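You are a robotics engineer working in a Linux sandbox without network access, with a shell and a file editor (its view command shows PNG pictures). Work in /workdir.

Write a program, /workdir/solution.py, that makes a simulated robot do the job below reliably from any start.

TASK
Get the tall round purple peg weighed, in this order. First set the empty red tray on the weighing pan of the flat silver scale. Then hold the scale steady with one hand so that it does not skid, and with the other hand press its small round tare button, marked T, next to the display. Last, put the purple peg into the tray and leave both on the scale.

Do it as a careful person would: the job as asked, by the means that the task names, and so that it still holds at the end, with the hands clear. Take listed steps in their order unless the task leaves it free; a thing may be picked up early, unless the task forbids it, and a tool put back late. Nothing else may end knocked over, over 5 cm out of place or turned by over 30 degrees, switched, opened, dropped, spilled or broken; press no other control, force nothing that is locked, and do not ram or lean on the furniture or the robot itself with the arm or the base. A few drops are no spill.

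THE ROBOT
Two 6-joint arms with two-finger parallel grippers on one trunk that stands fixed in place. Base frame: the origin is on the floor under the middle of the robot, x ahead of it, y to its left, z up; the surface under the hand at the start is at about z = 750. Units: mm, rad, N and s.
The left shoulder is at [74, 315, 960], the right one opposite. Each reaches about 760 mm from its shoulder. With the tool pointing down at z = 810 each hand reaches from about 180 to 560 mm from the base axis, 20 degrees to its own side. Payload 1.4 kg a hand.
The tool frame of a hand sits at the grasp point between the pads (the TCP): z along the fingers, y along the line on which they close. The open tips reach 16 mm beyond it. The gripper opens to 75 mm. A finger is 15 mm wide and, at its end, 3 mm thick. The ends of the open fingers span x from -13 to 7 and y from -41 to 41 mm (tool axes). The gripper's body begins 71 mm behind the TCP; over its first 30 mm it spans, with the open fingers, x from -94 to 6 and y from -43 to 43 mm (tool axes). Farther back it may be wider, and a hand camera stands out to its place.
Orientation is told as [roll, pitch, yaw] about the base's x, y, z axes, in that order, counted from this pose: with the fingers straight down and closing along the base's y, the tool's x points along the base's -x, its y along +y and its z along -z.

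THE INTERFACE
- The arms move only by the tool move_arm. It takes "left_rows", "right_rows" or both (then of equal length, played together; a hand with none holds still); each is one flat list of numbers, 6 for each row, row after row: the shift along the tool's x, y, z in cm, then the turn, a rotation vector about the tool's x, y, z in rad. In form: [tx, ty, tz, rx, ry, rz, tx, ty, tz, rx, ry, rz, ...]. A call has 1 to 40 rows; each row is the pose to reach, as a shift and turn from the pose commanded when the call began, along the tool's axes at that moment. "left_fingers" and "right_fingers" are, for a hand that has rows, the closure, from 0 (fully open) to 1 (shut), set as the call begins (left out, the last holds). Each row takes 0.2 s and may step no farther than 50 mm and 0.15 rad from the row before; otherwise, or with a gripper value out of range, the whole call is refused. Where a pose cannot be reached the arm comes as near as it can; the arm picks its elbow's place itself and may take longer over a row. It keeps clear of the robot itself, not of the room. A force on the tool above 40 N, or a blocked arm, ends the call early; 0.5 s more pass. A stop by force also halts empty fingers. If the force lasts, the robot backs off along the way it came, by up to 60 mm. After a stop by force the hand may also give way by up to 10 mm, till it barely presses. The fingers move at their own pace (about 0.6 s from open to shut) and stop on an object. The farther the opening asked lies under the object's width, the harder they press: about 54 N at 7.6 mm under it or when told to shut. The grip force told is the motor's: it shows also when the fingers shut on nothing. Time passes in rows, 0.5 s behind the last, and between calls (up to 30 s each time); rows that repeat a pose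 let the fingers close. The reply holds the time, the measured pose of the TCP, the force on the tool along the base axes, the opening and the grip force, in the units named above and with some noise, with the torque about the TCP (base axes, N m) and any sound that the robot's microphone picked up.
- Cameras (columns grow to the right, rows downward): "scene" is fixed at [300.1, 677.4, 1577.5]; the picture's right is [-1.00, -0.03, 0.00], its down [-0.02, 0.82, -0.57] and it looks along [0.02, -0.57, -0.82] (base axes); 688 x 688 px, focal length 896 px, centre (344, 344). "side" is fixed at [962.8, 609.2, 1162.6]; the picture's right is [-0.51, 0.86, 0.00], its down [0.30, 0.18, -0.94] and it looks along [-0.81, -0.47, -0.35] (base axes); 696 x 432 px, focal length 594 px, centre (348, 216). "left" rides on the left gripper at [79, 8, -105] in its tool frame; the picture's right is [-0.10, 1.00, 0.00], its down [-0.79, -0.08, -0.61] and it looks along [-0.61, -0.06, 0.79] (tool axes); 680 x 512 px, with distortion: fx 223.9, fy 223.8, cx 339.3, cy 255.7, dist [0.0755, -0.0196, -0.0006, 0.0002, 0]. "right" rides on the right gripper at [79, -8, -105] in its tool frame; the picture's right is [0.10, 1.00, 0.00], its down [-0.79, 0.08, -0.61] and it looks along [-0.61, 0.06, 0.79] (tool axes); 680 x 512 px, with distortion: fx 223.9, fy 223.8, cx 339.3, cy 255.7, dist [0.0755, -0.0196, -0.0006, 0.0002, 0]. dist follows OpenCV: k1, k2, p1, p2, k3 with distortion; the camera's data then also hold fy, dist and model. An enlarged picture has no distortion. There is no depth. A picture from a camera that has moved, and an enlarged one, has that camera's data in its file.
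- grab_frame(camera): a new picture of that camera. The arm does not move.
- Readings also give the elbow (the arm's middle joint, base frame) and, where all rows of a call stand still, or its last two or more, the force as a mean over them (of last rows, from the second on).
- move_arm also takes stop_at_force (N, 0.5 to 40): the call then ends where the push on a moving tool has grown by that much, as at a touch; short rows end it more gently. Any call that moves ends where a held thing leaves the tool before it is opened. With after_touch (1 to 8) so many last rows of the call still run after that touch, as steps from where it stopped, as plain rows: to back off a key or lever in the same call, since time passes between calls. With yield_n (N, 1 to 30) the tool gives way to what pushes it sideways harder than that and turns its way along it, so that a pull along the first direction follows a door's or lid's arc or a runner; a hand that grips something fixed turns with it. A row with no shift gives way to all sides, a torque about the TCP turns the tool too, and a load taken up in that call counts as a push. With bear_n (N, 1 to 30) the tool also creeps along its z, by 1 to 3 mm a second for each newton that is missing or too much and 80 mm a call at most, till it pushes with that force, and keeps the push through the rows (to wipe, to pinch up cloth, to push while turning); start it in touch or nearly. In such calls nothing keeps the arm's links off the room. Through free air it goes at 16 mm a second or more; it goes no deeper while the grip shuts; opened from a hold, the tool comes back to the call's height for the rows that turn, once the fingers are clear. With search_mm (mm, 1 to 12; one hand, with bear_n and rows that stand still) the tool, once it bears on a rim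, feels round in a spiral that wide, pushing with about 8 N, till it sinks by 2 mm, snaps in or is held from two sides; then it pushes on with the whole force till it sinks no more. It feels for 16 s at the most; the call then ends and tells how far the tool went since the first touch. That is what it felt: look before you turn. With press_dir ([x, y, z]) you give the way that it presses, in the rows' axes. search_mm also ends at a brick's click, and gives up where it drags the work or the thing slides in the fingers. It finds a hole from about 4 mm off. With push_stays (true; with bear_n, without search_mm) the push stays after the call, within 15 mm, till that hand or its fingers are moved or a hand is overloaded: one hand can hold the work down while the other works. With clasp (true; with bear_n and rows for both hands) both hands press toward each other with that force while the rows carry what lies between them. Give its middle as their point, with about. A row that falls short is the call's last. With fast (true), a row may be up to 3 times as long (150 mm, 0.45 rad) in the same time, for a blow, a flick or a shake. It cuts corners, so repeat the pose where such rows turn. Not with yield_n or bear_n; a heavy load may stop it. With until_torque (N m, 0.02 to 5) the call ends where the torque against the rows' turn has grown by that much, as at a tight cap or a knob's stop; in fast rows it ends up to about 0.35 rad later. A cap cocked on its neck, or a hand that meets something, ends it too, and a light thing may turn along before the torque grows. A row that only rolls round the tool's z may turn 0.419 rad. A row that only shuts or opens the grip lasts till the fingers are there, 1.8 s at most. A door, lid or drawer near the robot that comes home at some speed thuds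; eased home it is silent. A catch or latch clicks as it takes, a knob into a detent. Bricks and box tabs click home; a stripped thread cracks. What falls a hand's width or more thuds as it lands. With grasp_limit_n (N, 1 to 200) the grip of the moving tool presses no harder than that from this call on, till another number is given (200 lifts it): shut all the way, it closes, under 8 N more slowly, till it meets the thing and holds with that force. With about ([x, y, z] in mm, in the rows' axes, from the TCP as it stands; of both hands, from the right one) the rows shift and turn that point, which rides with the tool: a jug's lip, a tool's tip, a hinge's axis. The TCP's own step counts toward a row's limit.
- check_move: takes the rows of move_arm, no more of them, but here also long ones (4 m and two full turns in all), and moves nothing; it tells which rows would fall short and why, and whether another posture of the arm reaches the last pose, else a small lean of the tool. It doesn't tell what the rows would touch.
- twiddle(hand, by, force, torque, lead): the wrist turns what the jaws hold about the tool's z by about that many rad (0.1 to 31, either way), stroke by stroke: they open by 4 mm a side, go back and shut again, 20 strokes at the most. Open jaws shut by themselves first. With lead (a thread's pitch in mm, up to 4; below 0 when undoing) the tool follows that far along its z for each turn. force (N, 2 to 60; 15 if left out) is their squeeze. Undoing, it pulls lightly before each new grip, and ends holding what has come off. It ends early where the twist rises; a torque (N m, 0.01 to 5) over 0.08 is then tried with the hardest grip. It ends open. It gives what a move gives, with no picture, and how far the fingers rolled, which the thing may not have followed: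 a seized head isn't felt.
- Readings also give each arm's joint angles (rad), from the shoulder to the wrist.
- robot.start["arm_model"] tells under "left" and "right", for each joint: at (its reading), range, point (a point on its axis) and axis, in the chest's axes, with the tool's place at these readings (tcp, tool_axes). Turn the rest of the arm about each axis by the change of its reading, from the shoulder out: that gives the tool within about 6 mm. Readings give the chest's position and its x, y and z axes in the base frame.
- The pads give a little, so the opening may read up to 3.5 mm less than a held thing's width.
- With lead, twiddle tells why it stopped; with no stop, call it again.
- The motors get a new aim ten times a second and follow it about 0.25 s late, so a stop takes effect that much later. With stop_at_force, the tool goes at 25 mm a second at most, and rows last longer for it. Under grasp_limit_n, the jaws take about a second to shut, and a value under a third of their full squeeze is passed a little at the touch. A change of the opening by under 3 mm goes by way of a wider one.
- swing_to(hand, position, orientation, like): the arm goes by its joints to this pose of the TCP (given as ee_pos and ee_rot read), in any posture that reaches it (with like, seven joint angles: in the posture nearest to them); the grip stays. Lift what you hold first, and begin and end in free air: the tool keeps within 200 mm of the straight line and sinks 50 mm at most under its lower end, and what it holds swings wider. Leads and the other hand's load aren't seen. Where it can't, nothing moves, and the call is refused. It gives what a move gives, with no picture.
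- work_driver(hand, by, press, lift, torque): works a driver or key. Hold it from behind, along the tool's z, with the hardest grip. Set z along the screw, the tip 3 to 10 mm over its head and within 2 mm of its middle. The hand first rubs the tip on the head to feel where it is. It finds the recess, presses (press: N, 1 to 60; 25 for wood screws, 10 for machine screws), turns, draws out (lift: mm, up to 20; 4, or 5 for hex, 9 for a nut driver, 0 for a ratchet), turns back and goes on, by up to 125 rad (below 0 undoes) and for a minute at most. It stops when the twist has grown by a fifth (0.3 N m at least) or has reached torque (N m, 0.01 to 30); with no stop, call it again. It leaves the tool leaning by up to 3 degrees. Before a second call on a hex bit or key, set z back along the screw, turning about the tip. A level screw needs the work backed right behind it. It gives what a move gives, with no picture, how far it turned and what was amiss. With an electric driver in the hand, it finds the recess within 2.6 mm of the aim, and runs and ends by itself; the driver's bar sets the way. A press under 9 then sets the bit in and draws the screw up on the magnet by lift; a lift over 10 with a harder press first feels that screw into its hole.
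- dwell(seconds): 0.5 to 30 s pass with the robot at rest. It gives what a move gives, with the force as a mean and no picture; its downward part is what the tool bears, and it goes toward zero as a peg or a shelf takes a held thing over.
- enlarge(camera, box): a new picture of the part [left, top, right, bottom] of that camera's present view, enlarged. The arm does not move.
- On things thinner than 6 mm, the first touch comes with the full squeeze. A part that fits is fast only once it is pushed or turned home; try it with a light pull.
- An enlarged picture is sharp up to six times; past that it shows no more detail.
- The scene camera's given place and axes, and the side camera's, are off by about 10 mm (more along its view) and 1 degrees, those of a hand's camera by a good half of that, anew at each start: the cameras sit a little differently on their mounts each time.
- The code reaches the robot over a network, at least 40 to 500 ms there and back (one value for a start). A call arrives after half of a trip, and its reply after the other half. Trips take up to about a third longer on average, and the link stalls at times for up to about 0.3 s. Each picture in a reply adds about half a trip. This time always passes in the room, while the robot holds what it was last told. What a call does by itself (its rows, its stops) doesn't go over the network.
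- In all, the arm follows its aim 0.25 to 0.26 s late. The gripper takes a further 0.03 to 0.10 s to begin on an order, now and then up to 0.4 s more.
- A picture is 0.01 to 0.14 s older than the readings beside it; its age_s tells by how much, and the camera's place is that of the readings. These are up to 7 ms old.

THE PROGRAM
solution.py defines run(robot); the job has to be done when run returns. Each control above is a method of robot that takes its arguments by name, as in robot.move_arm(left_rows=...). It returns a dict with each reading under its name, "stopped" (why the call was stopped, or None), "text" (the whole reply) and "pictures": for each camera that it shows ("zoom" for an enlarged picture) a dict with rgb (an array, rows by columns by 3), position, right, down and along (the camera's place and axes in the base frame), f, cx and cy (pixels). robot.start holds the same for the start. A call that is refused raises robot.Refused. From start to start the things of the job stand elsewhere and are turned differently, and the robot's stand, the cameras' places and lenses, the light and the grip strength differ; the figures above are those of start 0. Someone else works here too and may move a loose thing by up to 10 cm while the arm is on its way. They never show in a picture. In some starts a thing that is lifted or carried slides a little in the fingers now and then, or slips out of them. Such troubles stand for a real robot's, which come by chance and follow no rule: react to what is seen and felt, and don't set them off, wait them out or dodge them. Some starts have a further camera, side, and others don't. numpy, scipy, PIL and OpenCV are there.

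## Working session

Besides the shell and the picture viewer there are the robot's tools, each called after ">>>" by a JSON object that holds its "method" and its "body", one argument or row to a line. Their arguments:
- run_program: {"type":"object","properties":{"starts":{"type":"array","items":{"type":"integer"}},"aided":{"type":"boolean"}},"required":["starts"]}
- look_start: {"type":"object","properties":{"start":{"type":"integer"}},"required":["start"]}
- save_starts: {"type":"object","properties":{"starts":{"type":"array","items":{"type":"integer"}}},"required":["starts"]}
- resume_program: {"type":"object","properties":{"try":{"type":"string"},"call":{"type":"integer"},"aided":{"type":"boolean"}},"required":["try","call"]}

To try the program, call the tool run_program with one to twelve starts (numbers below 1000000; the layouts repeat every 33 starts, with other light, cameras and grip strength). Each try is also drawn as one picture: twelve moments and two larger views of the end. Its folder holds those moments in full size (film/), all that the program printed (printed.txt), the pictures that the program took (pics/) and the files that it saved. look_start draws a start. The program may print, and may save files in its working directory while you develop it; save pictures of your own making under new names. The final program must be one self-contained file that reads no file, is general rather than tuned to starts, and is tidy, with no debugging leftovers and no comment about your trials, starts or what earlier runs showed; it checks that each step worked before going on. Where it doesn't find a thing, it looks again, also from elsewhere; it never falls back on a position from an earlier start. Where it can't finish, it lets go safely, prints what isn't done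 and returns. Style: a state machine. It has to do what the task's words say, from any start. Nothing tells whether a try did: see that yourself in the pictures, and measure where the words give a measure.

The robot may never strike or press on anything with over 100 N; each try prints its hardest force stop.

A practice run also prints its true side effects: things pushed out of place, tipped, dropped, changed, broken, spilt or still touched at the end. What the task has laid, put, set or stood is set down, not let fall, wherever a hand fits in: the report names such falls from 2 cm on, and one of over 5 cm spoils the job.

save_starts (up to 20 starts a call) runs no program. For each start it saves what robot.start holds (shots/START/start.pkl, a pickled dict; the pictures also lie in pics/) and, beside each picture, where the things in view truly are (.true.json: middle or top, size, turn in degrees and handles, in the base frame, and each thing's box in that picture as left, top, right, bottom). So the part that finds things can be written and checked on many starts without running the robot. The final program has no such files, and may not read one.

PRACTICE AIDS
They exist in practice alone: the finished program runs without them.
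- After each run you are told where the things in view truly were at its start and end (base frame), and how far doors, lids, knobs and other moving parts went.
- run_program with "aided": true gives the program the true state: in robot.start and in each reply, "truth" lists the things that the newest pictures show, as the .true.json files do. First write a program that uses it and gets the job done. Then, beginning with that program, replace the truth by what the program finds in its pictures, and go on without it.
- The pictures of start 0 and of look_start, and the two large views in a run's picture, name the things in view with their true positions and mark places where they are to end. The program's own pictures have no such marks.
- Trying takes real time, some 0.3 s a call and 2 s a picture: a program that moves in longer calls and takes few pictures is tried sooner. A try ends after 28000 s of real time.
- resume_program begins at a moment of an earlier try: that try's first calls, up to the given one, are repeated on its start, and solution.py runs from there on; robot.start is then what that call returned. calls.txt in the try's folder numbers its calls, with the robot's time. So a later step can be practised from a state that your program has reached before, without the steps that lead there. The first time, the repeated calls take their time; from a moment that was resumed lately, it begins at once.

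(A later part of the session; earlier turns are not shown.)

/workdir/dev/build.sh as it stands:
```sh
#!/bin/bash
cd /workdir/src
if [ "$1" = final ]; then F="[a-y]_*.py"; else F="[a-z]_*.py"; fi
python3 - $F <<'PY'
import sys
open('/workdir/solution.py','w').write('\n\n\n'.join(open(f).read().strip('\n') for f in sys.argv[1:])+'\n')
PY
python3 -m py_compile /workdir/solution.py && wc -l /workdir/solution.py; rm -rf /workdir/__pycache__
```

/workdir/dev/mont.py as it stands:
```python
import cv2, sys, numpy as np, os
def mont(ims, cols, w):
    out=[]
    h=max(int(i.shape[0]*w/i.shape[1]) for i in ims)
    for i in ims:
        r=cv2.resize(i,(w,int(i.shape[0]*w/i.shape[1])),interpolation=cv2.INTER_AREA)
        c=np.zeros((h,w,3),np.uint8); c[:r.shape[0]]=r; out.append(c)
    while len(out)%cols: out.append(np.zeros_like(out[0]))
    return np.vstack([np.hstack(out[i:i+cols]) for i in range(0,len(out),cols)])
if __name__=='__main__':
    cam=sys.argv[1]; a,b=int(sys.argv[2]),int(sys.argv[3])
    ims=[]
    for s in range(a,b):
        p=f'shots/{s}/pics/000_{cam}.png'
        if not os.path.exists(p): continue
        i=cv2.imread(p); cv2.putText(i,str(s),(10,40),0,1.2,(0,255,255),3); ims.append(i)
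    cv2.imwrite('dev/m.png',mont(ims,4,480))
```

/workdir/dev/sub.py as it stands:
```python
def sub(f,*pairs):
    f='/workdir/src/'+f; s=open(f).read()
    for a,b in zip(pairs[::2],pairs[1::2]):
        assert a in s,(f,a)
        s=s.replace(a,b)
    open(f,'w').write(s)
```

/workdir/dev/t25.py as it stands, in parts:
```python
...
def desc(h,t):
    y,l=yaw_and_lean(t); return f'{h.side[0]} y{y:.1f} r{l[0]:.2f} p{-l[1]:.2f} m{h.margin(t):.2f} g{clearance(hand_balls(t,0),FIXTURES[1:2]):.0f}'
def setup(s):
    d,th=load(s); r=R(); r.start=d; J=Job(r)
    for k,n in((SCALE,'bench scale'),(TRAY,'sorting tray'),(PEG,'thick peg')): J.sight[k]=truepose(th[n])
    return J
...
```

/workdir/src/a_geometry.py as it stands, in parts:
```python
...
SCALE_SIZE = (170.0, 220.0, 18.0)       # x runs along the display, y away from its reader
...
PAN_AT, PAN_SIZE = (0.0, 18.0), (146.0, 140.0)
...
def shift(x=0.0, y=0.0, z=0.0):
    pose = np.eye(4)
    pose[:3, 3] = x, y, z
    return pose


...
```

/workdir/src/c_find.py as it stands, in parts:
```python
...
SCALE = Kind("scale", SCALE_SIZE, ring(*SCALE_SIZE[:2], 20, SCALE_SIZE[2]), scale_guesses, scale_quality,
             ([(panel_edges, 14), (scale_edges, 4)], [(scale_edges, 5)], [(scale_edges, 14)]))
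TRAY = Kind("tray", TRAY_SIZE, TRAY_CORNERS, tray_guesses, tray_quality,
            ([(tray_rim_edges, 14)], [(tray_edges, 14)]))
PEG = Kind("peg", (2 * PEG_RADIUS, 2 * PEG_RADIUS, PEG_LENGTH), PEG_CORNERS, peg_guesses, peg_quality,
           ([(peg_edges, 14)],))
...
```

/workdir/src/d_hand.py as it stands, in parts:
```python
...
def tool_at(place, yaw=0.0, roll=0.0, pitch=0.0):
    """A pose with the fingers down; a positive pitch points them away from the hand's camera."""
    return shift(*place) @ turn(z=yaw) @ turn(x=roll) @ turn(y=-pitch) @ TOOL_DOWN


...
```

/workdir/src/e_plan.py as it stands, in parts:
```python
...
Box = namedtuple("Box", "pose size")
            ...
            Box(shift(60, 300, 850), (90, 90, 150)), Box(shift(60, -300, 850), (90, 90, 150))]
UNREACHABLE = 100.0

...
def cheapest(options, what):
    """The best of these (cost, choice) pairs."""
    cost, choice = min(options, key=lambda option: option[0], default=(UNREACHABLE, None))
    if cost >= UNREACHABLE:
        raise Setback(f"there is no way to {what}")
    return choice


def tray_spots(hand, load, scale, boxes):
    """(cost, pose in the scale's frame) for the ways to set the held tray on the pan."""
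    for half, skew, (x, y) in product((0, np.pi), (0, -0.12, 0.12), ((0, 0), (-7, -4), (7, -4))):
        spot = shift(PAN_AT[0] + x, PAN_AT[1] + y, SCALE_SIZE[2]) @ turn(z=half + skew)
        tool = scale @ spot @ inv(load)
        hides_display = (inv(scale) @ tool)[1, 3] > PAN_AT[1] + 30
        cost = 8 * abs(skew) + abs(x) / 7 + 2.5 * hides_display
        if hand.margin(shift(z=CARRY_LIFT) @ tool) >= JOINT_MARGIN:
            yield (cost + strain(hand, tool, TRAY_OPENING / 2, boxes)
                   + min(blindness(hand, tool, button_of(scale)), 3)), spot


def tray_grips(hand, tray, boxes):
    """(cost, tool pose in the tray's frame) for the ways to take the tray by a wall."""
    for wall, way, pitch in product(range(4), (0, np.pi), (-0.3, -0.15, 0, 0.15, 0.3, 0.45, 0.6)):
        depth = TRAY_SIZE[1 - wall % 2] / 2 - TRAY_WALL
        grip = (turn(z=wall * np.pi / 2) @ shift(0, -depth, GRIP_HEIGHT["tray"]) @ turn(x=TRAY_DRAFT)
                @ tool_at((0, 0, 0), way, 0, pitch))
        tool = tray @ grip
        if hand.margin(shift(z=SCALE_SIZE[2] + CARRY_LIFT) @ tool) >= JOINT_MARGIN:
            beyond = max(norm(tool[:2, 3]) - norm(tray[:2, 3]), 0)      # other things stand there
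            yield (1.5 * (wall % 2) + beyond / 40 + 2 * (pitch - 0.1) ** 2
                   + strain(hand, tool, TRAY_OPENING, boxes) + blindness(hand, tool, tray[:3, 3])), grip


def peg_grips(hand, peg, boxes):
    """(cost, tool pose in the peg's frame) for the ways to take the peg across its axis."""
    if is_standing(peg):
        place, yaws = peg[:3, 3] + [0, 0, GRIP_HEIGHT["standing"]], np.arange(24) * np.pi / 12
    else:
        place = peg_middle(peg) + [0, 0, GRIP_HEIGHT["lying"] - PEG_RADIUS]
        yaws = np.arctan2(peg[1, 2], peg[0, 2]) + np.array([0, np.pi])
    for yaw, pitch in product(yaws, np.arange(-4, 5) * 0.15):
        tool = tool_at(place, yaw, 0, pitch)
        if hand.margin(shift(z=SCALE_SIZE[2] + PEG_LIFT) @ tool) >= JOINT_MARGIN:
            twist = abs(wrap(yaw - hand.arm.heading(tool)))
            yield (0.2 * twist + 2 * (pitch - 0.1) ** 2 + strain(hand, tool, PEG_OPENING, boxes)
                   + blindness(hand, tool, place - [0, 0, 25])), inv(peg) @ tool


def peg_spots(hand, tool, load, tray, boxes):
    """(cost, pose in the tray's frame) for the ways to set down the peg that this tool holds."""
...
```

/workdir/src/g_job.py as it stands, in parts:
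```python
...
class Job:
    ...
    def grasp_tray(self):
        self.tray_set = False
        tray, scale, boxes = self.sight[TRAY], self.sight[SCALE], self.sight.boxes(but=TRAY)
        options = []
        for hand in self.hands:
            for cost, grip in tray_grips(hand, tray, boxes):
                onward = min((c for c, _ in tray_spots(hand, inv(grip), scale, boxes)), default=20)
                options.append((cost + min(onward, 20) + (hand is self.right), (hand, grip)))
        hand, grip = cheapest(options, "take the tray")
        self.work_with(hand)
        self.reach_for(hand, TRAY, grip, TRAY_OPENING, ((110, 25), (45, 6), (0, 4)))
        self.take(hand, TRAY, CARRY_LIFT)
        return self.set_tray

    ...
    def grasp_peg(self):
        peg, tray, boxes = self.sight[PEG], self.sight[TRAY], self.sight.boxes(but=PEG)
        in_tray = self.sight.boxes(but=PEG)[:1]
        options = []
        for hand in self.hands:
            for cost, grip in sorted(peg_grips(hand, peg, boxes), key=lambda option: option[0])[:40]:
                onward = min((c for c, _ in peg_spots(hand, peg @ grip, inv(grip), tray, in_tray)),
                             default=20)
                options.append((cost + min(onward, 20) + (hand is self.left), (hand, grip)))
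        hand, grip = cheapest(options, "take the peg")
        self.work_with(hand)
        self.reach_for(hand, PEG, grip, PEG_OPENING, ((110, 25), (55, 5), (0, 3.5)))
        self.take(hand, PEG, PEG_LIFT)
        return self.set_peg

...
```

```bash
cd /workdir/dev; cut -c1-150 /tmp/o.txt | tail -85; cat t25.py; cat lib.py
```

```text
      pic112 right peg q1.00 [ 545 -244  745] yaw0 lean0.02
113 168s r n4 d[-7 -6 64]  -> [ 539 -244  848] F[3 0 1] w64.0 
      pic114 right peg q1.00 [ 543 -245  747] yaw1 lean0.02
115 172s r n3 d[ 3  3 53] {'stop_at_force': 18} -> [ 542 -243  791] F[-2  0  1] w64.0 
      pic116 right peg q1.00 [ 541 -244  750] yaw1 lean0.02
117 174s r n2 d[ -4   4 -16] {'stop_at_force': 18} -> [ 541 -242  793] F[ 5  1 -1] w64.0 
      pic118 right peg q1.00 [ 541 -242  750] yaw3 lean0.02
119 176s r n2 d[-2  2 -8] {'stop_at_force': 18} -> [ 540 -240  801] F[ 2  0 -3] w64.0 
      pic120 right peg q1.00 [ 541 -242  750] yaw6 lean0.02
121 178s r n3 d[0 0 0] {'right_fingers': 1.0} -> [ 541 -240  803] F[ 7  1 -1] w26.4 
122 180s r n3 d[0 0 0] {'right_fingers': 1.0} -> [ 541 -240  803] F[6 1 0] w26.4 
123 182s r n4 d[ -3   0 -50]  -> [ 538 -241  854] F[ 5  1 -2] w26.4 
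124 183s r n3 d[ -7  -3 -18]  -> [ 543 -242  870] F[ 3  1 -2] w26.4 
125 184s r n3 d[ 8  6 20]  -> [ 541 -239  863] F[-14  -2  -2] w26.4 
      pic126 right peg q1.00 [ 542 -239  811] yaw8 lean0.01 LOAD [ 7.2 -0.9 53.6]
== set_peg tilt [[-2.0, 1.3, -1.5], [-0.1, -2.0, 2.2]]
== put_back tilt [[-2.0, 1.3, -1.5], [-0.1, -2.0, 2.2]]
127 189s r n17 d[105 284 -12]  -> [417  40 867] F[-4 -5  0] w26.4 
128 193s r n5 d[ 4 -5 62] {'stop_at_force': 18} -> [421  39 810] F[0 0 2] w26.4 
129 195s r n6 d[0 0 0] {'bear_n': 2} -> [421  38 803] F[1 2 3] w26.4 
130 196s r n3 d[0 0 0] {'right_fingers': 0.22} -> [421  38 801] F[2 2 1] w58.3 
131 198s r n4 d[  1   4 -74]  -> [408  36 858] F[ 0  0 -1] w58.3 
== recover tilt [[-2.0, 1.3, -1.5], [-0.1, -2.0, 2.2]]
132 199s r n2 d[ -1  -1 -15]  -> [409  37 884] F[-4 -4 -1] w58.3 
133 201s r n3 d[0 0 0] {'right_fingers': 0.0} -> [410  36 885] F[0 0 0] w75.0 
== survey tilt [[-2.0, 1.3, -1.5], [-0.1, -2.0, 2.2]]
      pic134 left scale q0.90 [541 -75 746] yaw-77 lean0.01
      pic135 right scale q0.92 [556 -71 758] yaw-76 lean0.05
      pic136 scene scale q1.00 [561 -50 749] yaw-75 lean0.01
      pic137 side scale q0.97 [552 -74 751] yaw-75 lean0.02
      pic138 scene scale q0.96 [556 -54 744] yaw-75 lean0.01
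      pic134 left tray q0.89 [555 -49 766] yaw101 lean0.08
      pic135 right tray q0.68 [565 -59 779] yaw92 lean0.06
      pic136 scene tray q1.00 [575 -48 758] yaw106 lean0.01
      pic137 side tray q0.99 [575 -63 769] yaw106 lean0.01
      pic139 scene tray q0.99 [572 -51 754] yaw106 lean0.03
      pic134 left peg q1.00 [412  28 740] yaw-5 lean0.03
      pic135 right peg q1.00 [425  39 748] yaw-0 lean0.00
      pic136 scene peg q1.00 [414  48 738] yaw9 lean0.00
      pic137 side peg q1.00 [407  41 743] yaw-0 lean0.01
      pic140 right peg q1.00 [423  39 753] yaw0 lean0.01
== inspect tilt [[-2.0, 1.3, -1.5], [-0.1, -2.0, 2.2]]
141 209s r n8 d[-129 -112    4]  -> [542 -66 897] F[8 5 3] w75.0 
      pic142 right scale q0.90 [557 -66 750] yaw-77 lean0.01
      pic142 right tray q1.00 [580 -58 769] yaw104 lean0.01
      pic142 right peg q1.00 [424  45 750] yaw1 lean0.01
== grasp_peg tilt [[-2.0, 1.3, -1.5], [0.3, -1.8, 2.5]]
143 213s r n8 d[137 109 -42]  -> [375   1 890] F[ 1 -1 -1] w75.0 
144 214s r n3 d[0 0 0] {'right_fingers': 0.15} -> [375   1 890] F[3 2 0] w64.0 
145 216s r n2 d[ -2 -10   8]  -> [382  -2 889] F[-5 -3 -1] w64.0 
      pic146 right peg q1.00 [424  42 748] yaw-1 lean0.03
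147 218s r n4 d[ 0  8 57]  -> [401  22 840] F[-5 -6  1] w64.0 
      pic148 right peg q1.00 [419  42 751] yaw-5 lean0.02
149 220s r n2 d[  2   4 -12]  -> [394  21 842] F[ 4  3 -2] w64.0 
      pic150 right peg q1.00 [420  43 751] yaw-2 lean0.02
151 224s r n4 d[-7 -4 61] {'stop_at_force': 18} -> [426  43 803] F[-3 -1  0] w64.0 
152 225s r n2 d[15  8  1] {'stop_at_force': 18} -> [418  44 798] F[0 0 2] w64.0 
      pic153 right peg q1.00 [417  43 751] yaw5 lean0.02
154 228s r n3 d[0 0 0] {'right_fingers': 1.0} -> [415  42 796] F[0 0 1] w26.4 
155 229s r n3 d[0 0 0] {'right_fingers': 1.0} -> [415  42 796] F[ 1 -1  2] w26.4 
156 231s r n5 d[-45  -1 -59]  -> [418  43 854] F[ 1  0 -3] w26.6 
      pic157 right peg q1.00 [420  45 810] yaw6 lean0.04 LOAD [23.  -0.9 40. ]
== set_peg tilt [[-2.0, 1.3, -1.5], [0.3, -1.8, 2.5]]
158 234s r n11 d[ -34 -189   33]  -> [581 -60 858] F[-10  -4  -2] w26.4 
      pic159 right peg q0.90 [582 -59 815] yaw1 lean0.01 LOAD [23.2 -0.9 39.9]
      pic159 right tray q1.00 [578 -55 769] yaw104 lean0.01
160 237s r n3 d[15  2 33] {'stop_at_force': 18} -> [580 -56 823] F[-1  0  1] w26.4 
      pic161 right peg q0.92 [581 -55 779] yaw2 lean0.02 LOAD [23.4 -0.9 39.2]
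      pic161 right tray q1.00 [578 -55 768] yaw104 lean0.00
162 240s r n6 d[0 0 0] {'bear_n': 2} -> [585 -54 816] F[3 1 3] w26.4 
163 242s r n3 d[0 0 0] {'right_fingers': 0.22} -> [584 -55 812] F[-2  0  1] w58.5 
164 243s r n4 d[  2   3 -67]  -> [560 -81 856] F[ 5  3 -1] w58.5 
== inspect tilt [[-2.0, 1.3, -1.5], [-0.4, -2.3, 1.6]]
165 245s r n3 d[-19   0 -26]  -> [558 -81 880] F[ 1  0 -2] w58.5 
166 247s r n9 d[ 11  22 -13]  -> [533 -80 902] F[-4 -2 -1] w58.5 
167 249s r n3 d[0 0 0] {'right_fingers': 0.0} -> [533 -80 903] F[-5 -3 -2] w75.0 
      pic168 right scale q0.97 [558 -65 751] yaw-76 lean0.02
      pic168 right tray q1.00 [578 -57 768] yaw104 lean0.02
      pic168 right peg q1.00 [589 -54 770] yaw5 lean0.00
== finish tilt [[-2.0, 1.3, -1.5], [-0.0, -1.0, 1.3]]
      pic169 right scale q0.94 [555 -65 753] yaw-76 lean0.04
      pic170 right scale q0.99 [554 -66 750] yaw-76 lean0.01
      pic170 digits 2
171 254s r n14 d[ 257 -184 -147]  -> [ 299 -328  949] F[3 0 1] w75.0 
Done: the peg stands in the tray on the tared scale.
from lib import *
import time
class R:
    class Refused(Exception): pass
def desc(h,t):
    y,l=yaw_and_lean(t); return f'{h.side[0]} y{y:.1f} r{l[0]:.2f} p{-l[1]:.2f} m{h.margin(t):.2f} g{clearance(hand_balls(t,0),FIXTURES[1:2]):.0f}'
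def setup(s):
    d,th=load(s); r=R(); r.start=d; J=Job(r)
    for k,n in((SCALE,'bench scale'),(TRAY,'sorting tray'),(PEG,'thick peg')): J.sight[k]=truepose(th[n])
    return J
if __name__=='__main__':
  for s in eval(sys.argv[1]):
    J=setup(s); S=J.sight; dx=shift(float(sys.argv[2]))
    for k in(SCALE,PEG): S[k]=dx@S[k]
    S[TRAY]=S[SCALE]@shift(*PAN_AT,18); t0=time.time()
    o=sorted(two_hand_poses(J.left,J.right,S[SCALE],S.boxes(but=SCALE)),key=lambda o:o[0])
    a=f'{o[0][0]:.1f} {desc(J.left,S[SCALE]@o[0][1][0])} ; {desc(J.right,S[SCALE]@o[0][1][1])}' if o else 'NONE'
    peg,tray,boxes=S[PEG],S[TRAY],S.boxes(but=PEG); op=[]
    for hand in J.hands:
        for cost,grip in sorted(peg_grips(hand,peg,boxes),key=lambda o:o[0])[:40]:
            on=min((c for c,_ in peg_spots(hand,peg@grip,inv(grip),tray,boxes[:1])),default=20); op.append((cost+min(on,20)+(hand is J.left),cost,hand,peg@grip))
    b=min(op,key=lambda o:o[0])
    print(s,f'b{button_of(S[SCALE])[0]:.0f}',a,f'| p{peg[0,3]:.0f} {b[0]:.1f} {b[1]:.1f}',desc(*b[2:]),f'{time.time()-t0:.1f}s')
import glob
for _f in sorted(glob.glob('/workdir/src/[a-y]_*.py')): exec(compile(open(_f).read(),_f,'exec'))
import pickle, json, sys
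from mont import mont
np.set_printoptions(precision=2,suppress=True,linewidth=200)
def load(s):
    d=pickle.load(open(f'/workdir/shots/{s}/start.pkl','rb'))
    th={}
    for f in glob.glob(f'/workdir/shots/{s}/pics/*.true.json'):
        for t in json.load(open(f))['things']: th[t['name']]=t
    return d,th
def reading(r,h):
    T=shift(*r[h+'_ee_pos']); T[:3,:3]=Rotation.from_euler('xyz',r[h+'_ee_rot']).as_matrix(); return T@TOOL_DOWN
def truepose(t): return shift(*t['centre'][:2],t['foot_top_z'][0])@turn(z=np.radians(t['yaw']))
def base(view,pic):
    rgb=pic['rgb']
    if pic.get('dist') is not None:
        lens=np.array([[view.focal[0],0,view.centre[0]],[0,view.focal[1],view.centre[1]],[0,0,1]]); rgb=cv2.undistort(rgb,lens,np.asarray(pic['dist'],float))
    im=rgb[...,::-1].copy(); im[view.hidden>0]=im[view.hidden>0]//2+np.array([60,0,0],'u1'); return im
def draw(im,view,edges_of,pose,col=(0,255,0),k=1):
    for e in edges_of(view,pose):
        for u in view.project(apply(pose,e.points)):
            if np.abs(u).max()<5000: cv2.circle(im,(int((u[0]+.5)*k*8-4),int((u[1]+.5)*k*8-4)),8,col,-1,cv2.LINE_AA,3)
    return im
```

```bash
cd /workdir/dev; cat > /tmp/e.py <<'EOF'
import sys; sys.path.insert(0,'/workdir/dev')
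from sub import sub
sub('e_plan.py',
'''def tray_spots(hand, load, scale, boxes):''',
'''def cheapest_grip(options, spots_of, what):
    """The best of these (cost, (hand, grip)) pairs, counting the best way to set the thing down."""
    totals = []
    for cost, choice in sorted(options, key=lambda option: option[0]):
        if cost >= min((total for total, _ in totals), default=UNREACHABLE):
            break
        totals.append((cost + min([REGRIP_COST] + [onward for onward, _ in spots_of(*choice)]), choice))
    return cheapest(totals, what)


def tray_spots(hand, load, scale, boxes):''',
'UNREACHABLE = 100.0', 'UNREACHABLE, REGRIP_COST = 100.0, 20.0',
'product(yaws, np.arange(-4, 5) * 0.15):\n        tool = tool_at(place, yaw, 0, pitch)',
'product(yaws, np.arange(-4, 7) * 0.15):\n        tool = tool_at(place, yaw, 0, pitch)',
'(-0.3, -0.15, 0, 0.15, 0.3, 0.45, 0.6)):\n        depth', 'np.arange(-2, 6) * 0.15):\n        depth')
sub('g_job.py',
'''        options = []
        for hand in self.hands:
            for cost, grip in tray_grips(hand, tray, boxes):
                onward = min((c for c, _ in tray_spots(hand, inv(grip), scale, boxes)), default=20)
                options.append((cost + min(onward, 20) + (hand is self.right), (hand, grip)))
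        hand, grip = cheapest(options, "take the tray")
''',
'''        hand, grip = cheapest_grip(
            [(cost + (hand is self.right), (hand, grip))
             for hand in self.hands for cost, grip in tray_grips(hand, tray, boxes)],
            lambda hand, grip: tray_spots(hand, inv(grip), scale, boxes), "take the tray")
''',
'''        in_tray = self.sight.boxes(but=PEG)[:1]
        options = []
        for hand in self.hands:
            for cost, grip in sorted(peg_grips(hand, peg, boxes), key=lambda option: option[0])[:40]:
                onward = min((c for c, _ in peg_spots(hand, peg @ grip, inv(grip), tray, in_tray)),
                             default=20)
                options.append((cost + min(onward, 20) + (hand is self.left), (hand, grip)))
        hand, grip = cheapest(options, "take the peg")
''',
'''        scale_box = [Box(self.sight[SCALE], SCALE_SIZE)]
        hand, grip = cheapest_grip(
            [(cost + (hand is self.left), (hand, grip))
             for hand in self.hands for cost, grip in peg_grips(hand, peg, boxes)],
            lambda hand, grip: peg_spots(hand, peg @ grip, inv(grip), tray, scale_box), "take the peg")
''')
EOF
python3 /tmp/e.py
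cat > t30.py <<'EOF'
from t25 import *
for s in eval(sys.argv[1]):
    J=setup(s); S=J.sight; dx=shift(float(sys.argv[2]))
    S[SCALE]=dx@S[SCALE]
    tray,scale,boxes=S[TRAY],S[SCALE],S.boxes(but=TRAY); t0=time.time()
    h,g=cheapest_grip([(c+(h is J.right),(h,g)) for h in J.hands for c,g in tray_grips(h,tray,boxes)],lambda h,g:tray_spots(h,inv(g),scale,boxes),'t')
    on=min([20]+[c for c,_ in tray_spots(h,inv(g),scale,boxes)]); a=f'{desc(h,tray@g)} on{on:.1f} {time.time()-t0:.1f}s'
    S[TRAY]=S[SCALE]@shift(*PAN_AT,18); t0=time.time()
    peg,tray,boxes=S[PEG],S[TRAY],S.boxes(but=PEG)
    h,g=cheapest_grip([(c+(h is J.left),(h,g)) for h in J.hands for c,g in peg_grips(h,peg,boxes)],lambda h,g:peg_spots(h,peg@g,inv(g),tray,boxes[:1]),'t')
    on=min([20]+[c for c,_ in peg_spots(h,peg@g,inv(g),tray,boxes[:1])])
    print(s,scale[:2,3].round(),a,'|',peg[:2,3].round(),desc(h,peg@g),f'on{on:.1f} {time.time()-t0:.1f}s')
EOF
python3 t30.py "range(33)" 0; python3 t30.py "[29,1,2,3,4,5]" 70
```

```text
0 [410.  71.] l y-1.4 r0.12 p0.15 m0.60 g195 on0.0 0.0s | [ 247. -231.] r y-1.0 r0.00 p-0.15 m0.55 g41 on0.0 0.3s
1 [396.  -4.] l y-0.3 r0.12 p0.15 m0.90 g61 on0.0 0.0s | [ 341. -227.] r y0.3 r-0.00 p0.15 m0.87 g50 on0.0 0.1s
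2 [489.  59.] l y-1.8 r0.12 p-0.00 m0.40 g79 on0.0 0.0s | [ 382. -182.] r y0.3 r-0.00 p0.60 m0.61 g44 on0.0 0.5s
3 [481.  27.] l y0.1 r0.12 p0.15 m0.97 g134 on0.0 0.0s | [ 255. -125.] r y1.3 r0.00 p0.45 m0.48 g21 on0.0 0.4s
4 [393.  65.] l y-1.0 r0.12 p0.15 m0.90 g243 on0.0 0.0s | [ 268. -145.] r y1.0 r0.00 p0.30 m0.59 g16 on0.0 0.2s
5 [342.  53.] l y-0.0 r0.12 p0.15 m0.85 g36 on0.0 0.0s | [ 253. -192.] r y0.5 r0.00 p0.15 m0.57 g18 on0.0 0.1s
6 [460.  42.] l y-0.5 r0.12 p0.15 m1.04 g86 on0.0 0.0s | [ 441. -280.] r y0.0 r0.00 p0.45 m0.94 g107 on0.0 0.3s
7 [326. -19.] l y-0.1 r0.12 p0.15 m0.91 g83 on0.0 0.0s | [ 383. -179.] r y0.3 r-0.00 p0.15 m0.98 g87 on0.0 0.1s
8 [490. -32.] l y-0.8 r0.12 p0.30 m0.33 g291 on0.0 0.0s | [ 289. -117.] r y1.0 r0.00 p0.30 m0.73 g34 on0.0 0.2s
9 [460.  44.] l y0.7 r0.12 p0.15 m0.79 g184 on0.0 0.0s | [358. -97.] r y0.5 r-0.00 p0.45 m0.85 g42 on0.0 0.3s
10 [454.   6.] l y0.3 r0.12 p0.45 m0.25 g292 on0.0 0.0s | [ 422. -229.] r y0.3 r0.00 p0.30 m1.06 g106 on0.0 0.2s
11 [469. -30.] l y-1.9 r0.12 p0.15 m0.42 g236 on0.0 0.0s | [ 269. -163.] r y1.0 r0.00 p0.30 m0.55 g17 on0.0 0.3s
12 [355. -47.] l y0.8 r0.12 p0.15 m0.76 g174 on0.0 0.1s | [ 361. -235.] r y0.3 r-0.00 p0.15 m0.95 g67 on0.0 0.1s
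13 [342. 143.] l y-0.0 r0.12 p0.15 m0.34 g252 on0.0 0.0s | [ 367. -127.] r y0.5 r-0.00 p0.45 m0.81 g51 on0.0 0.3s
14 [404.  64.] l y0.7 r0.12 p0.15 m0.83 g167 on0.0 0.0s | [ 276. -202.] r y1.0 r0.00 p0.30 m0.51 g23 on0.0 0.3s
15 [418.  19.] l y0.4 r0.12 p0.30 m0.57 g225 on0.0 0.0s | [ 492. -236.] r y0.3 r-0.00 p0.15 m0.75 g192 on0.0 0.1s
16 [358. 104.] l y-1.1 r0.12 p0.15 m1.01 g212 on0.0 0.0s | [ 360. -143.] r y0.5 r0.00 p0.30 m0.92 g58 on0.0 0.2s
17 [383.  96.] l y-1.1 r0.12 p0.15 m0.78 g107 on0.0 0.0s | [ 222. -198.] r y-0.3 r-0.00 p-0.15 m0.65 g42 on0.3 0.2s
18 [354.  16.] l y0.2 r0.12 p0.15 m0.75 g190 on0.0 0.0s | [ 194. -165.] r y-0.0 r0.00 p-0.45 m0.68 g16 on0.2 0.2s
19 [370.  80.] l y-1.5 r0.12 p0.15 m0.58 g164 on0.0 0.0s | [ 214. -211.] r y0.5 r-0.00 p-0.15 m0.67 g30 on0.4 0.2s
20 [298. -11.] l y0.7 r0.12 p0.15 m0.78 g162 on0.5 0.1s | [ 308. -247.] r y0.3 r-0.00 p0.15 m0.71 g27 on0.0 0.1s
21 [312.  21.] l y1.0 r0.12 p0.15 m0.66 g217 on0.0 0.1s | [ 309. -198.] r y0.3 r-0.00 p0.15 m0.77 g28 on0.0 0.1s
22 [317.  16.] l y-1.8 r0.12 p0.15 m0.37 g126 on0.0 0.0s | [ 378. -162.] r y0.5 r0.00 p0.15 m0.97 g93 on0.0 0.2s
23 [431.  25.] l y-1.5 r0.12 p0.15 m0.67 g111 on0.0 0.0s | [ 353. -240.] r y0.3 r-0.00 p0.30 m0.74 g40 on0.0 0.2s
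24 [390.  -3.] l y0.2 r0.12 p0.15 m0.62 g219 on0.0 0.0s | [ 428. -138.] r y0.5 r-0.00 p0.15 m0.85 g140 on0.0 0.1s
25 [423.  -2.] l y-1.3 r0.12 p0.30 m0.39 g348 on0.0 0.0s | [ 275. -152.] r y0.5 r-0.00 p0.15 m0.74 g19 on0.0 0.2s
26 [ 478. -111.] l y0.6 r0.12 p0.45 m0.77 g233 on0.0 0.1s | [ 290. -326.] r y-0.0 r0.00 p0.15 m0.62 g19 on0.0 0.1s
27 [358.   0.] l y-1.3 r0.12 p0.15 m0.61 g89 on0.0 0.0s | [ 305. -167.] r y0.5 r0.00 p0.15 m0.81 g32 on0.0 0.2s
28 [293. -18.] l y-1.3 r0.12 p0.15 m0.90 g262 on0.0 0.0s | [ 304. -188.] r y0.5 r0.00 p0.15 m0.77 g31 on0.0 0.1s
29 [552. -65.] l y0.2 r0.13 p0.60 m0.88 g208 on0.0 0.0s | [ 258. -289.] r y1.3 r0.00 p0.45 m0.40 g24 on0.1 0.5s
30 [435. -82.] l y-1.5 r0.12 p0.15 m0.74 g116 on0.0 0.0s | [ 345. -297.] r y0.0 r-0.00 p0.15 m0.84 g51 on0.0 0.1s
31 [390. -74.] l y-1.5 r0.12 p0.15 m0.76 g298 on0.0 0.0s | [ 415. -282.] r y-0.0 r-0.00 p0.15 m0.96 g114 on0.0 0.1s
32 [380.  53.] l y-0.6 r0.12 p0.15 m0.71 g41 on0.0 0.0s | [ 246. -220.] r y0.5 r0.00 p0.15 m0.50 g18 on0.0 0.1s
29 [622. -65.] l y0.1 r0.13 p0.75 m1.03 g203 on2.5 0.1s | [ 258. -289.] r y1.3 r0.00 p0.75 m0.35 g20 on0.2 0.7s
1 [466.  -4.] l y-0.3 r0.12 p0.15 m0.90 g61 on0.0 0.0s | [ 341. -227.] r y0.3 r-0.00 p0.30 m0.71 g30 on0.0 0.2s
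2 [559.  59.] l y-1.8 r0.12 p0.30 m0.18 g84 on0.0 0.1s | [ 382. -182.] r y0.5 r-0.00 p0.75 m0.46 g54 on0.0 0.7s
3 [551.  27.] l y0.1 r0.12 p0.45 m0.92 g107 on0.0 0.0s | [ 255. -125.] r y1.3 r-0.00 p0.60 m0.37 g18 on0.3 0.5s
4 [463.  65.] l y-1.0 r0.12 p0.15 m0.90 g243 on0.0 0.0s | [ 268. -145.] r y1.3 r0.00 p0.45 m0.49 g34 on0.1 0.4s
5 [412.  53.] l y-0.0 r0.12 p0.15 m0.85 g36 on0.0 0.0s | [ 253. -192.] r y1.3 r-0.00 p0.30 m0.47 g29 on0.0 0.3s
```

```bash
cd /workdir; dev/build.sh
```

```text
1464 /workdir/solution.py
```

>>> {"method": "run_program", "body": {
  "starts": [128,101,102,103,104,105,106,107]
}}

```text
start 128: the program ran to its end; ended at 164 s after 128 calls; force stops 0; side effects: none; picture: runs/014_start128/film.png
truly, at the start (base frame, mm): sorting tray middle [538.0, 172.0, 764.0], turned -169.0 degrees; bench scale pan top [569.0, -60.0, 768.0], turned -75.0 degrees; bench scale middle [552.0, -65.0, 759.0], turned -75.0 degrees; bench scale tare button middle [484.0, -141.0, 769.0], slid to -0.0 (shut 0.0, open 2.0); thick peg middle [258.0, -289.0, 785.0], turned 86.0 degrees; dial middle [320.0, 620.0, 798.0], turned to 0.0 degrees (shut 0.0, open 355.0); kitchen timer middle [320.0, 620.0, 767.0], turned -80.0 degrees; cube middle [346.0, -413.0, 762.0], turned -26.0 degrees; small spray bottle middle [620.0, 620.0, 862.0], turned -70.0 degrees; sponge middle [640.0, 460.0, 766.0]; cube middle [275.0, -511.0, 762.0], turned -82.0 degrees
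truly, at the end (base frame, mm): sorting tray middle [571.0, -61.0, 782.0], turned 105.0 degrees; bench scale pan top [569.0, -60.0, 768.0], turned -75.0 degrees; bench scale middle [552.0, -65.0, 759.0], turned -75.0 degrees; bench scale tare button middle [484.0, -141.0, 769.0], slid to -0.0 (shut 0.0, open 2.0); thick peg middle [576.0, -61.0, 807.0], turned 86.0 degrees; cube middle [346.0, -413.0, 762.0], turned -26.0 degrees; cube middle [275.0, -511.0, 762.0], turned -82.0 degrees; cube middle [395.0, -533.0, 797.0], turned -44.0 degrees; plain wooden block middle [395.0, -527.0, 767.0], turned -63.0 degrees; cube middle [316.0, -568.0, 762.0], turned -64.0 degrees; dial middle [320.0, 620.0, 798.0], turned to 0.0 degrees (shut 0.0, open 355.0); kitchen timer middle [320.0, 620.0, 767.0], turned -80.0 degrees; cube middle [401.0, -619.0, 787.0], turned -56.0 degrees; cube middle [366.0, -621.0, 762.0], turned -90.0 degrees; cube middle [521.0, -543.0, 762.0], turned -28.0 degrees; cube middle [400.0, -620.0, 762.0], turned -60.0 degrees
truly, parts that move: bench scale tare button slides from 0 (shut) to 2 (open) mm: -0 at the start, -0 to 2 on the way, -0 at the end; dial turns from 0 (shut) to 355 (open) degrees: 0 at the start, 0 to 0 on the way, 0 at the end
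Done: the peg stands in the tray on the tared scale.
calls 129 cpu 11

start 101: the program ran to its end; ended at 124 s after 97 calls; force stops 0; side effects: none; picture: runs/014_start101/film.png
truly, at the start (base frame, mm): sorting tray middle [376.0, 301.0, 764.0], turned -102.0 degrees; bench scale pan top [505.0, 67.0, 768.0], turned -64.0 degrees; bench scale middle [489.0, 59.0, 759.0], turned -64.0 degrees; bench scale tare button middle [436.0, -28.0, 769.0], slid to -0.0 (shut 0.0, open 2.0); thick peg middle [382.0, -182.0, 785.0], turned 41.0 degrees; cube middle [346.0, -363.0, 762.0], turned -26.0 degrees; cube middle [275.0, -461.0, 762.0], turned -82.0 degrees
truly, at the end (base frame, mm): sorting tray middle [507.0, 65.0, 782.0], turned -64.0 degrees; bench scale pan top [505.0, 67.0, 768.0], turned -64.0 degrees; bench scale middle [489.0, 59.0, 759.0], turned -64.0 degrees; bench scale tare button middle [436.0, -29.0, 769.0], slid to -0.0 (shut 0.0, open 2.0); thick peg middle [513.0, 71.0, 807.0], turned 42.0 degrees; cube middle [346.0, -363.0, 762.0], turned -26.0 degrees; cube middle [275.0, -461.0, 762.0], turned -82.0 degrees; cube middle [395.0, -483.0, 797.0], turned -44.0 degrees; plain wooden block middle [395.0, -477.0, 767.0], turned -63.0 degrees; cube middle [316.0, -518.0, 762.0], turned -64.0 degrees; cube middle [401.0, -569.0, 787.0], turned -56.0 degrees; cube middle [366.0, -571.0, 762.0], turned -90.0 degrees; cube middle [400.0, -570.0, 762.0], turned -60.0 degrees; cube middle [521.0, -493.0, 762.0], turned -28.0 degrees; cube middle [257.0, -612.0, 762.0], turned -105.0 degrees; plain wooden block middle [512.0, -552.0, 767.0], turned -61.0 degrees
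truly, parts that move: bench scale tare button slides from 0 (shut) to 2 (open) mm: -0 at the start, -0 to 2 on the way, -0 at the end; dial turns from 0 (shut) to 355 (open) degrees: 0 at the start, 0 to 0 on the way, 0 at the end
grasp_tray: the tray is somewhere else
Done: the peg stands in the tray on the tared scale.
calls 98 cpu 7

start 102: the program ran to its end; ended at 133 s after 93 calls; force stops 0; side effects: none; picture: runs/014_start102/film.png
truly, at the start (base frame, mm): sorting tray middle [432.0, 369.0, 764.0], turned -172.0 degrees; bench scale pan top [494.0, 40.0, 768.0], turned -45.0 degrees; bench scale middle [481.0, 27.0, 759.0], turned -45.0 degrees; bench scale tare button middle [460.0, -73.0, 769.0], slid to -0.0 (shut 0.0, open 2.0); thick peg middle [255.0, -125.0, 785.0], turned -119.0 degrees; dial middle [270.0, 670.0, 798.0], turned to 0.0 degrees (shut 0.0, open 355.0); kitchen timer middle [270.0, 670.0, 767.0], turned -80.0 degrees; cube middle [296.0, -363.0, 762.0], turned -26.0 degrees; small spray bottle middle [570.0, 670.0, 862.0], turned -70.0 degrees; sponge middle [590.0, 510.0, 766.0]
truly, at the end (base frame, mm): sorting tray middle [495.0, 41.0, 782.0], turned 136.0 degrees; bench scale pan top [494.0, 40.0, 768.0], turned -45.0 degrees; bench scale middle [481.0, 27.0, 759.0], turned -45.0 degrees; bench scale tare button middle [460.0, -73.0, 769.0], slid to -0.0 (shut 0.0, open 2.0); thick peg middle [501.0, 46.0, 807.0], turned -121.0 degrees; cube middle [296.0, -363.0, 762.0], turned -26.0 degrees; cube middle [345.0, -483.0, 797.0], turned -44.0 degrees; cube middle [225.0, -461.0, 762.0], turned -82.0 degrees; plain wooden block middle [345.0, -477.0, 767.0], turned -63.0 degrees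; cube middle [266.0, -518.0, 762.0], turned -64.0 degrees; cube middle [351.0, -569.0, 787.0], turned -56.0 degrees; cube middle [471.0, -493.0, 762.0], turned -28.0 degrees; cube middle [316.0, -571.0, 762.0], turned -90.0 degrees; cube middle [350.0, -570.0, 762.0], turned -60.0 degrees; plain wooden block middle [462.0, -552.0, 767.0], turned -61.0 degrees; cube middle [207.0, -612.0, 762.0], turned -105.0 degrees
truly, parts that move: bench scale tare button slides from 0 (shut) to 2 (open) mm: -0 at the start, -0 to 2 on the way, -0 at the end; dial turns from 0 (shut) to 355 (open) degrees: 0 at the start, 0 to 0 on the way, 0 at the end
Done: the peg stands in the tray on the tared scale.
calls 94 cpu 6

start 103: the program ran to its end; ended at 119 s after 99 calls; force stops 0; side effects: none; picture: runs/014_start103/film.png
truly, at the start (base frame, mm): sorting tray middle [550.0, 392.0, 764.0], turned -59.0 degrees; bench scale pan top [411.0, 68.0, 768.0], turned -81.0 degrees; bench scale middle [393.0, 65.0, 759.0], turned -81.0 degrees; bench scale tare button middle [317.0, -3.0, 769.0], slid to -0.0 (shut 0.0, open 2.0); thick peg middle [268.0, -145.0, 785.0], turned 24.0 degrees; dial middle [270.0, 720.0, 798.0], turned to 0.0 degrees (shut 0.0, open 355.0); kitchen timer middle [270.0, 720.0, 767.0], turned -80.0 degrees; cube middle [296.0, -313.0, 762.0], turned -26.0 degrees; small spray bottle trigger middle [560.0, 749.0, 930.0], turned to -0.0 degrees (shut 0.0, open 20.0); small spray bottle middle [570.0, 720.0, 862.0], turned -70.0 degrees; sponge middle [590.0, 560.0, 766.0]; cube middle [225.0, -410.0, 762.0], turned -82.0 degrees; cube middle [345.0, -433.0, 797.0], turned -44.0 degrees
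truly, at the end (base frame, mm): sorting tray middle [410.0, 66.0, 782.0], turned -80.0 degrees; bench scale pan top [411.0, 68.0, 768.0], turned -80.0 degrees; bench scale middle [393.0, 65.0, 759.0], turned -80.0 degrees; bench scale tare button middle [317.0, -4.0, 769.0], slid to -0.0 (shut 0.0, open 2.0); thick peg middle [413.0, 68.0, 807.0], turned 23.0 degrees; cube middle [296.0, -313.0, 762.0], turned -26.0 degrees; cube middle [345.0, -433.0, 797.0], turned -44.0 degrees; plain wooden block middle [345.0, -427.0, 767.0], turned -63.0 degrees; cube middle [225.0, -410.0, 762.0], turned -82.0 degrees; cube middle [267.0, -468.0, 762.0], turned -63.0 degrees; cube middle [351.0, -519.0, 787.0], turned -56.0 degrees; cube middle [316.0, -521.0, 762.0], turned -90.0 degrees; cube middle [350.0, -520.0, 762.0], turned -60.0 degrees; cube middle [471.0, -443.0, 762.0], turned -28.0 degrees; plain wooden block middle [462.0, -502.0, 767.0], turned -61.0 degrees; white cylinder cap middle [415.0, -611.0, 977.0], turned -70.0 degrees
truly, parts that move: bench scale tare button slides from 0 (shut) to 2 (open) mm: -0 at the start, -0 to 2 on the way, -0 at the end; dial turns from 0 (shut) to 355 (open) degrees: 0 at the start, 0 to 0 on the way, 0 at the end; small spray bottle trigger turns from 0 (shut) to 20 (open) degrees: -0 at the start, -0 to -0 on the way, -0 at the end
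Done: the peg stands in the tray on the tared scale.
calls 100 cpu 8

start 104: the program ran to its end; ended at 127 s after 92 calls; force stops 0; side effects: none; picture: runs/014_start104/film.png
truly, at the start (base frame, mm): sorting tray middle [344.0, 288.0, 764.0], turned -2.0 degrees; bench scale pan top [360.0, 50.0, 768.0], turned -100.0 degrees; bench scale middle [342.0, 53.0, 759.0], turned -100.0 degrees; bench scale tare button middle [248.0, 14.0, 769.0], slid to -0.0 (shut 0.0, open 2.0); thick peg middle [253.0, -192.0, 785.0], turned 44.0 degrees; cube middle [296.0, -313.0, 762.0], turned -26.0 degrees
truly, at the end (base frame, mm): sorting tray middle [359.0, 52.0, 782.0], turned -100.0 degrees; bench scale pan top [360.0, 50.0, 768.0], turned -100.0 degrees; bench scale middle [342.0, 53.0, 759.0], turned -100.0 degrees; bench scale tare button middle [248.0, 13.0, 769.0], slid to -0.0 (shut 0.0, open 2.0); thick peg middle [365.0, 56.0, 807.0], turned 47.0 degrees; cube middle [296.0, -313.0, 762.0], turned -26.0 degrees; cube middle [345.0, -433.0, 797.0], turned -44.0 degrees; plain wooden block middle [345.0, -427.0, 767.0], turned -63.0 degrees; cube middle [225.0, -410.0, 762.0], turned -82.0 degrees; cube middle [267.0, -468.0, 762.0], turned -63.0 degrees; cube middle [351.0, -519.0, 787.0], turned -56.0 degrees; cube middle [316.0, -521.0, 762.0], turned -90.0 degrees; cube middle [350.0, -520.0, 762.0], turned -60.0 degrees; cube middle [471.0, -443.0, 762.0], turned -28.0 degrees; plain wooden block middle [462.0, -502.0, 767.0], turned -61.0 degrees; white cylinder cap middle [415.0, -611.0, 977.0], turned -70.0 degrees
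truly, parts that move: bench scale tare button slides from 0 (shut) to 2 (open) mm: -0 at the start, -0 to 2 on the way, -0 at the end
Done: the peg stands in the tray on the tared scale.
calls 93 cpu 6

start 105: the program ran to its end; ended at 132 s after 96 calls; force stops 0; side effects: none; picture: runs/014_start105/film.png
truly, at the start (base frame, mm): sorting tray middle [409.0, 246.0, 764.0], turned -29.0 degrees; bench scale pan top [478.0, 41.0, 768.0], turned -92.0 degrees; bench scale middle [460.0, 42.0, 759.0], turned -92.0 degrees; bench scale tare button middle [372.0, -10.0, 769.0], slid to -0.0 (shut 0.0, open 2.0); thick peg middle [441.0, -280.0, 785.0], turned -174.0 degrees; cube middle [346.0, -363.0, 762.0], turned -26.0 degrees; cube middle [275.0, -461.0, 762.0], turned -82.0 degrees; cube middle [395.0, -483.0, 797.0], turned -44.0 degrees; plain wooden block middle [395.0, -477.0, 767.0], turned -63.0 degrees; sponge middle [640.0, 510.0, 766.0]
truly, at the end (base frame, mm): sorting tray middle [479.0, 39.0, 782.0], turned -92.0 degrees; bench scale pan top [478.0, 41.0, 768.0], turned -92.0 degrees; bench scale middle [460.0, 42.0, 759.0], turned -92.0 degrees; bench scale tare button middle [372.0, -10.0, 769.0], slid to -0.0 (shut 0.0, open 2.0); thick peg middle [484.0, 41.0, 807.0], turned -178.0 degrees; cube middle [346.0, -363.0, 762.0], turned -26.0 degrees; cube middle [275.0, -461.0, 762.0], turned -82.0 degrees; cube middle [395.0, -483.0, 797.0], turned -44.0 degrees; plain wooden block middle [395.0, -477.0, 767.0], turned -63.0 degrees; cube middle [316.0, -518.0, 762.0], turned -64.0 degrees; cube middle [401.0, -569.0, 787.0], turned -56.0 degrees; cube middle [366.0, -571.0, 762.0], turned -90.0 degrees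; cube middle [400.0, -570.0, 762.0], turned -60.0 degrees; cube middle [521.0, -493.0, 762.0], turned -28.0 degrees; cube middle [257.0, -612.0, 762.0], turned -105.0 degrees; plain wooden block middle [512.0, -552.0, 767.0], turned -61.0 degrees
truly, parts that move: bench scale tare button slides from 0 (shut) to 2 (open) mm: -0 at the start, -0 to 2 on the way, -0 at the end
Done: the peg stands in the tray on the tared scale.
calls 97 cpu 7

start 106: the program ran to its end; ended at 190 s after 128 calls; force stops 0; side effects: none; picture: runs/014_start106/film.png
truly, at the start (base frame, mm): sorting tray middle [396.0, 166.0, 764.0], turned 174.0 degrees; bench scale pan top [344.0, -21.0, 768.0], turned -96.0 degrees; bench scale middle [326.0, -19.0, 759.0], turned -96.0 degrees; bench scale tare button middle [235.0, -65.0, 769.0], slid to -0.0 (shut 0.0, open 2.0); thick peg middle [383.0, -179.0, 785.0], turned -5.0 degrees; cube middle [296.0, -413.0, 762.0], turned -26.0 degrees; cube middle [345.0, -533.0, 797.0], turned -44.0 degrees
truly, at the end (base frame, mm): sorting tray middle [345.0, -23.0, 782.0], turned 85.0 degrees; bench scale pan top [344.0, -21.0, 768.0], turned -96.0 degrees; bench scale middle [326.0, -19.0, 759.0], turned -96.0 degrees; bench scale tare button middle [235.0, -65.0, 769.0], slid to -0.0 (shut 0.0, open 2.0); thick peg middle [345.0, -25.0, 807.0], turned -6.0 degrees; cube middle [296.0, -413.0, 762.0], turned -26.0 degrees; cube middle [345.0, -533.0, 797.0], turned -44.0 degrees; cube middle [225.0, -511.0, 762.0], turned -82.0 degrees; plain wooden block middle [345.0, -527.0, 767.0], turned -63.0 degrees; cube middle [266.0, -568.0, 762.0], turned -64.0 degrees; dial middle [270.0, 620.0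, 798.0], turned to 0.0 degrees (shut 0.0, open 355.0); cube middle [471.0, -543.0, 762.0], turned -28.0 degrees; cube middle [351.0, -619.0, 787.0], turned -56.0 degrees; kitchen timer middle [270.0, 620.0, 767.0], turned -80.0 degrees; cube middle [316.0, -621.0, 762.0], turned -90.0 degrees; cube middle [350.0, -620.0, 762.0], turned -60.0 degrees
truly, parts that move: bench scale tare button slides from 0 (shut) to 2 (open) mm: -0 at the start, -0 to 2 on the way, -0 at the end; dial turns from 0 (shut) to 355 (open) degrees: 0 at the start, 0 to 0 on the way, 0 at the end; small spray bottle trigger turns from 0 (shut) to 20 (open) degrees: -0 at the start, -0 to -0 on the way, -0 at the end
press_tare: the right hand does not see the scale
Done: the peg stands in the tray on the tared scale.
calls 129 cpu 11

start 107: the program ran to its end; ended at 122 s after 91 calls; force stops 0; side effects: none; picture: runs/014_start107/film.png
truly, at the start (base frame, mm): sorting tray middle [620.0, 189.0, 764.0], turned 137.0 degrees; bench scale pan top [507.0, -25.0, 768.0], turned -68.0 degrees; bench scale middle [490.0, -32.0, 759.0], turned -68.0 degrees; bench scale tare button middle [431.0, -116.0, 769.0], slid to -0.0 (shut 0.0, open 2.0); thick peg middle [289.0, -117.0, 785.0], turned -65.0 degrees; cube middle [346.0, -413.0, 762.0], turned -26.0 degrees; cube middle [275.0, -511.0, 762.0], turned -82.0 degrees; sponge middle [640.0, 460.0, 766.0]; cube middle [395.0, -533.0, 797.0], turned -44.0 degrees
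truly, at the end (base frame, mm): sorting tray middle [509.0, -23.0, 782.0], turned 113.0 degrees; bench scale pan top [507.0, -25.0, 768.0], turned -68.0 degrees; bench scale middle [490.0, -32.0, 759.0], turned -68.0 degrees; bench scale tare button middle [432.0, -116.0, 769.0], slid to -0.0 (shut 0.0, open 2.0); thick peg middle [514.0, -21.0, 807.0], turned -61.0 degrees; cube middle [346.0, -413.0, 762.0], turned -26.0 degrees; cube middle [275.0, -511.0, 762.0], turned -82.0 degrees; cube middle [395.0, -533.0, 797.0], turned -44.0 degrees; plain wooden block middle [395.0, -527.0, 767.0], turned -63.0 degrees; cube middle [316.0, -568.0, 762.0], turned -64.0 degrees; dial middle [320.0, 620.0, 798.0], turned to 0.0 degrees (shut 0.0, open 355.0); kitchen timer middle [320.0, 620.0, 767.0], turned -80.0 degrees; cube middle [401.0, -619.0, 787.0], turned -56.0 degrees; cube middle [366.0, -621.0, 762.0], turned -90.0 degrees; cube middle [400.0, -620.0, 762.0], turned -60.0 degrees; cube middle [521.0, -543.0, 762.0], turned -28.0 degrees
truly, parts that move: bench scale tare button slides from 0 (shut) to 2 (open) mm: -0 at the start, -0 to 2 on the way, -0 at the end; dial turns from 0 (shut) to 355 (open) degrees: 0 at the start, 0 to 0 on the way, 0 at the end; small spray bottle trigger turns from 0 (shut) to 20 (open) degrees: -0 at the start, -0 to -0 on the way, -0 at the end
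Done: the peg stands in the tray on the tared scale.
calls 92 cpu 7
```

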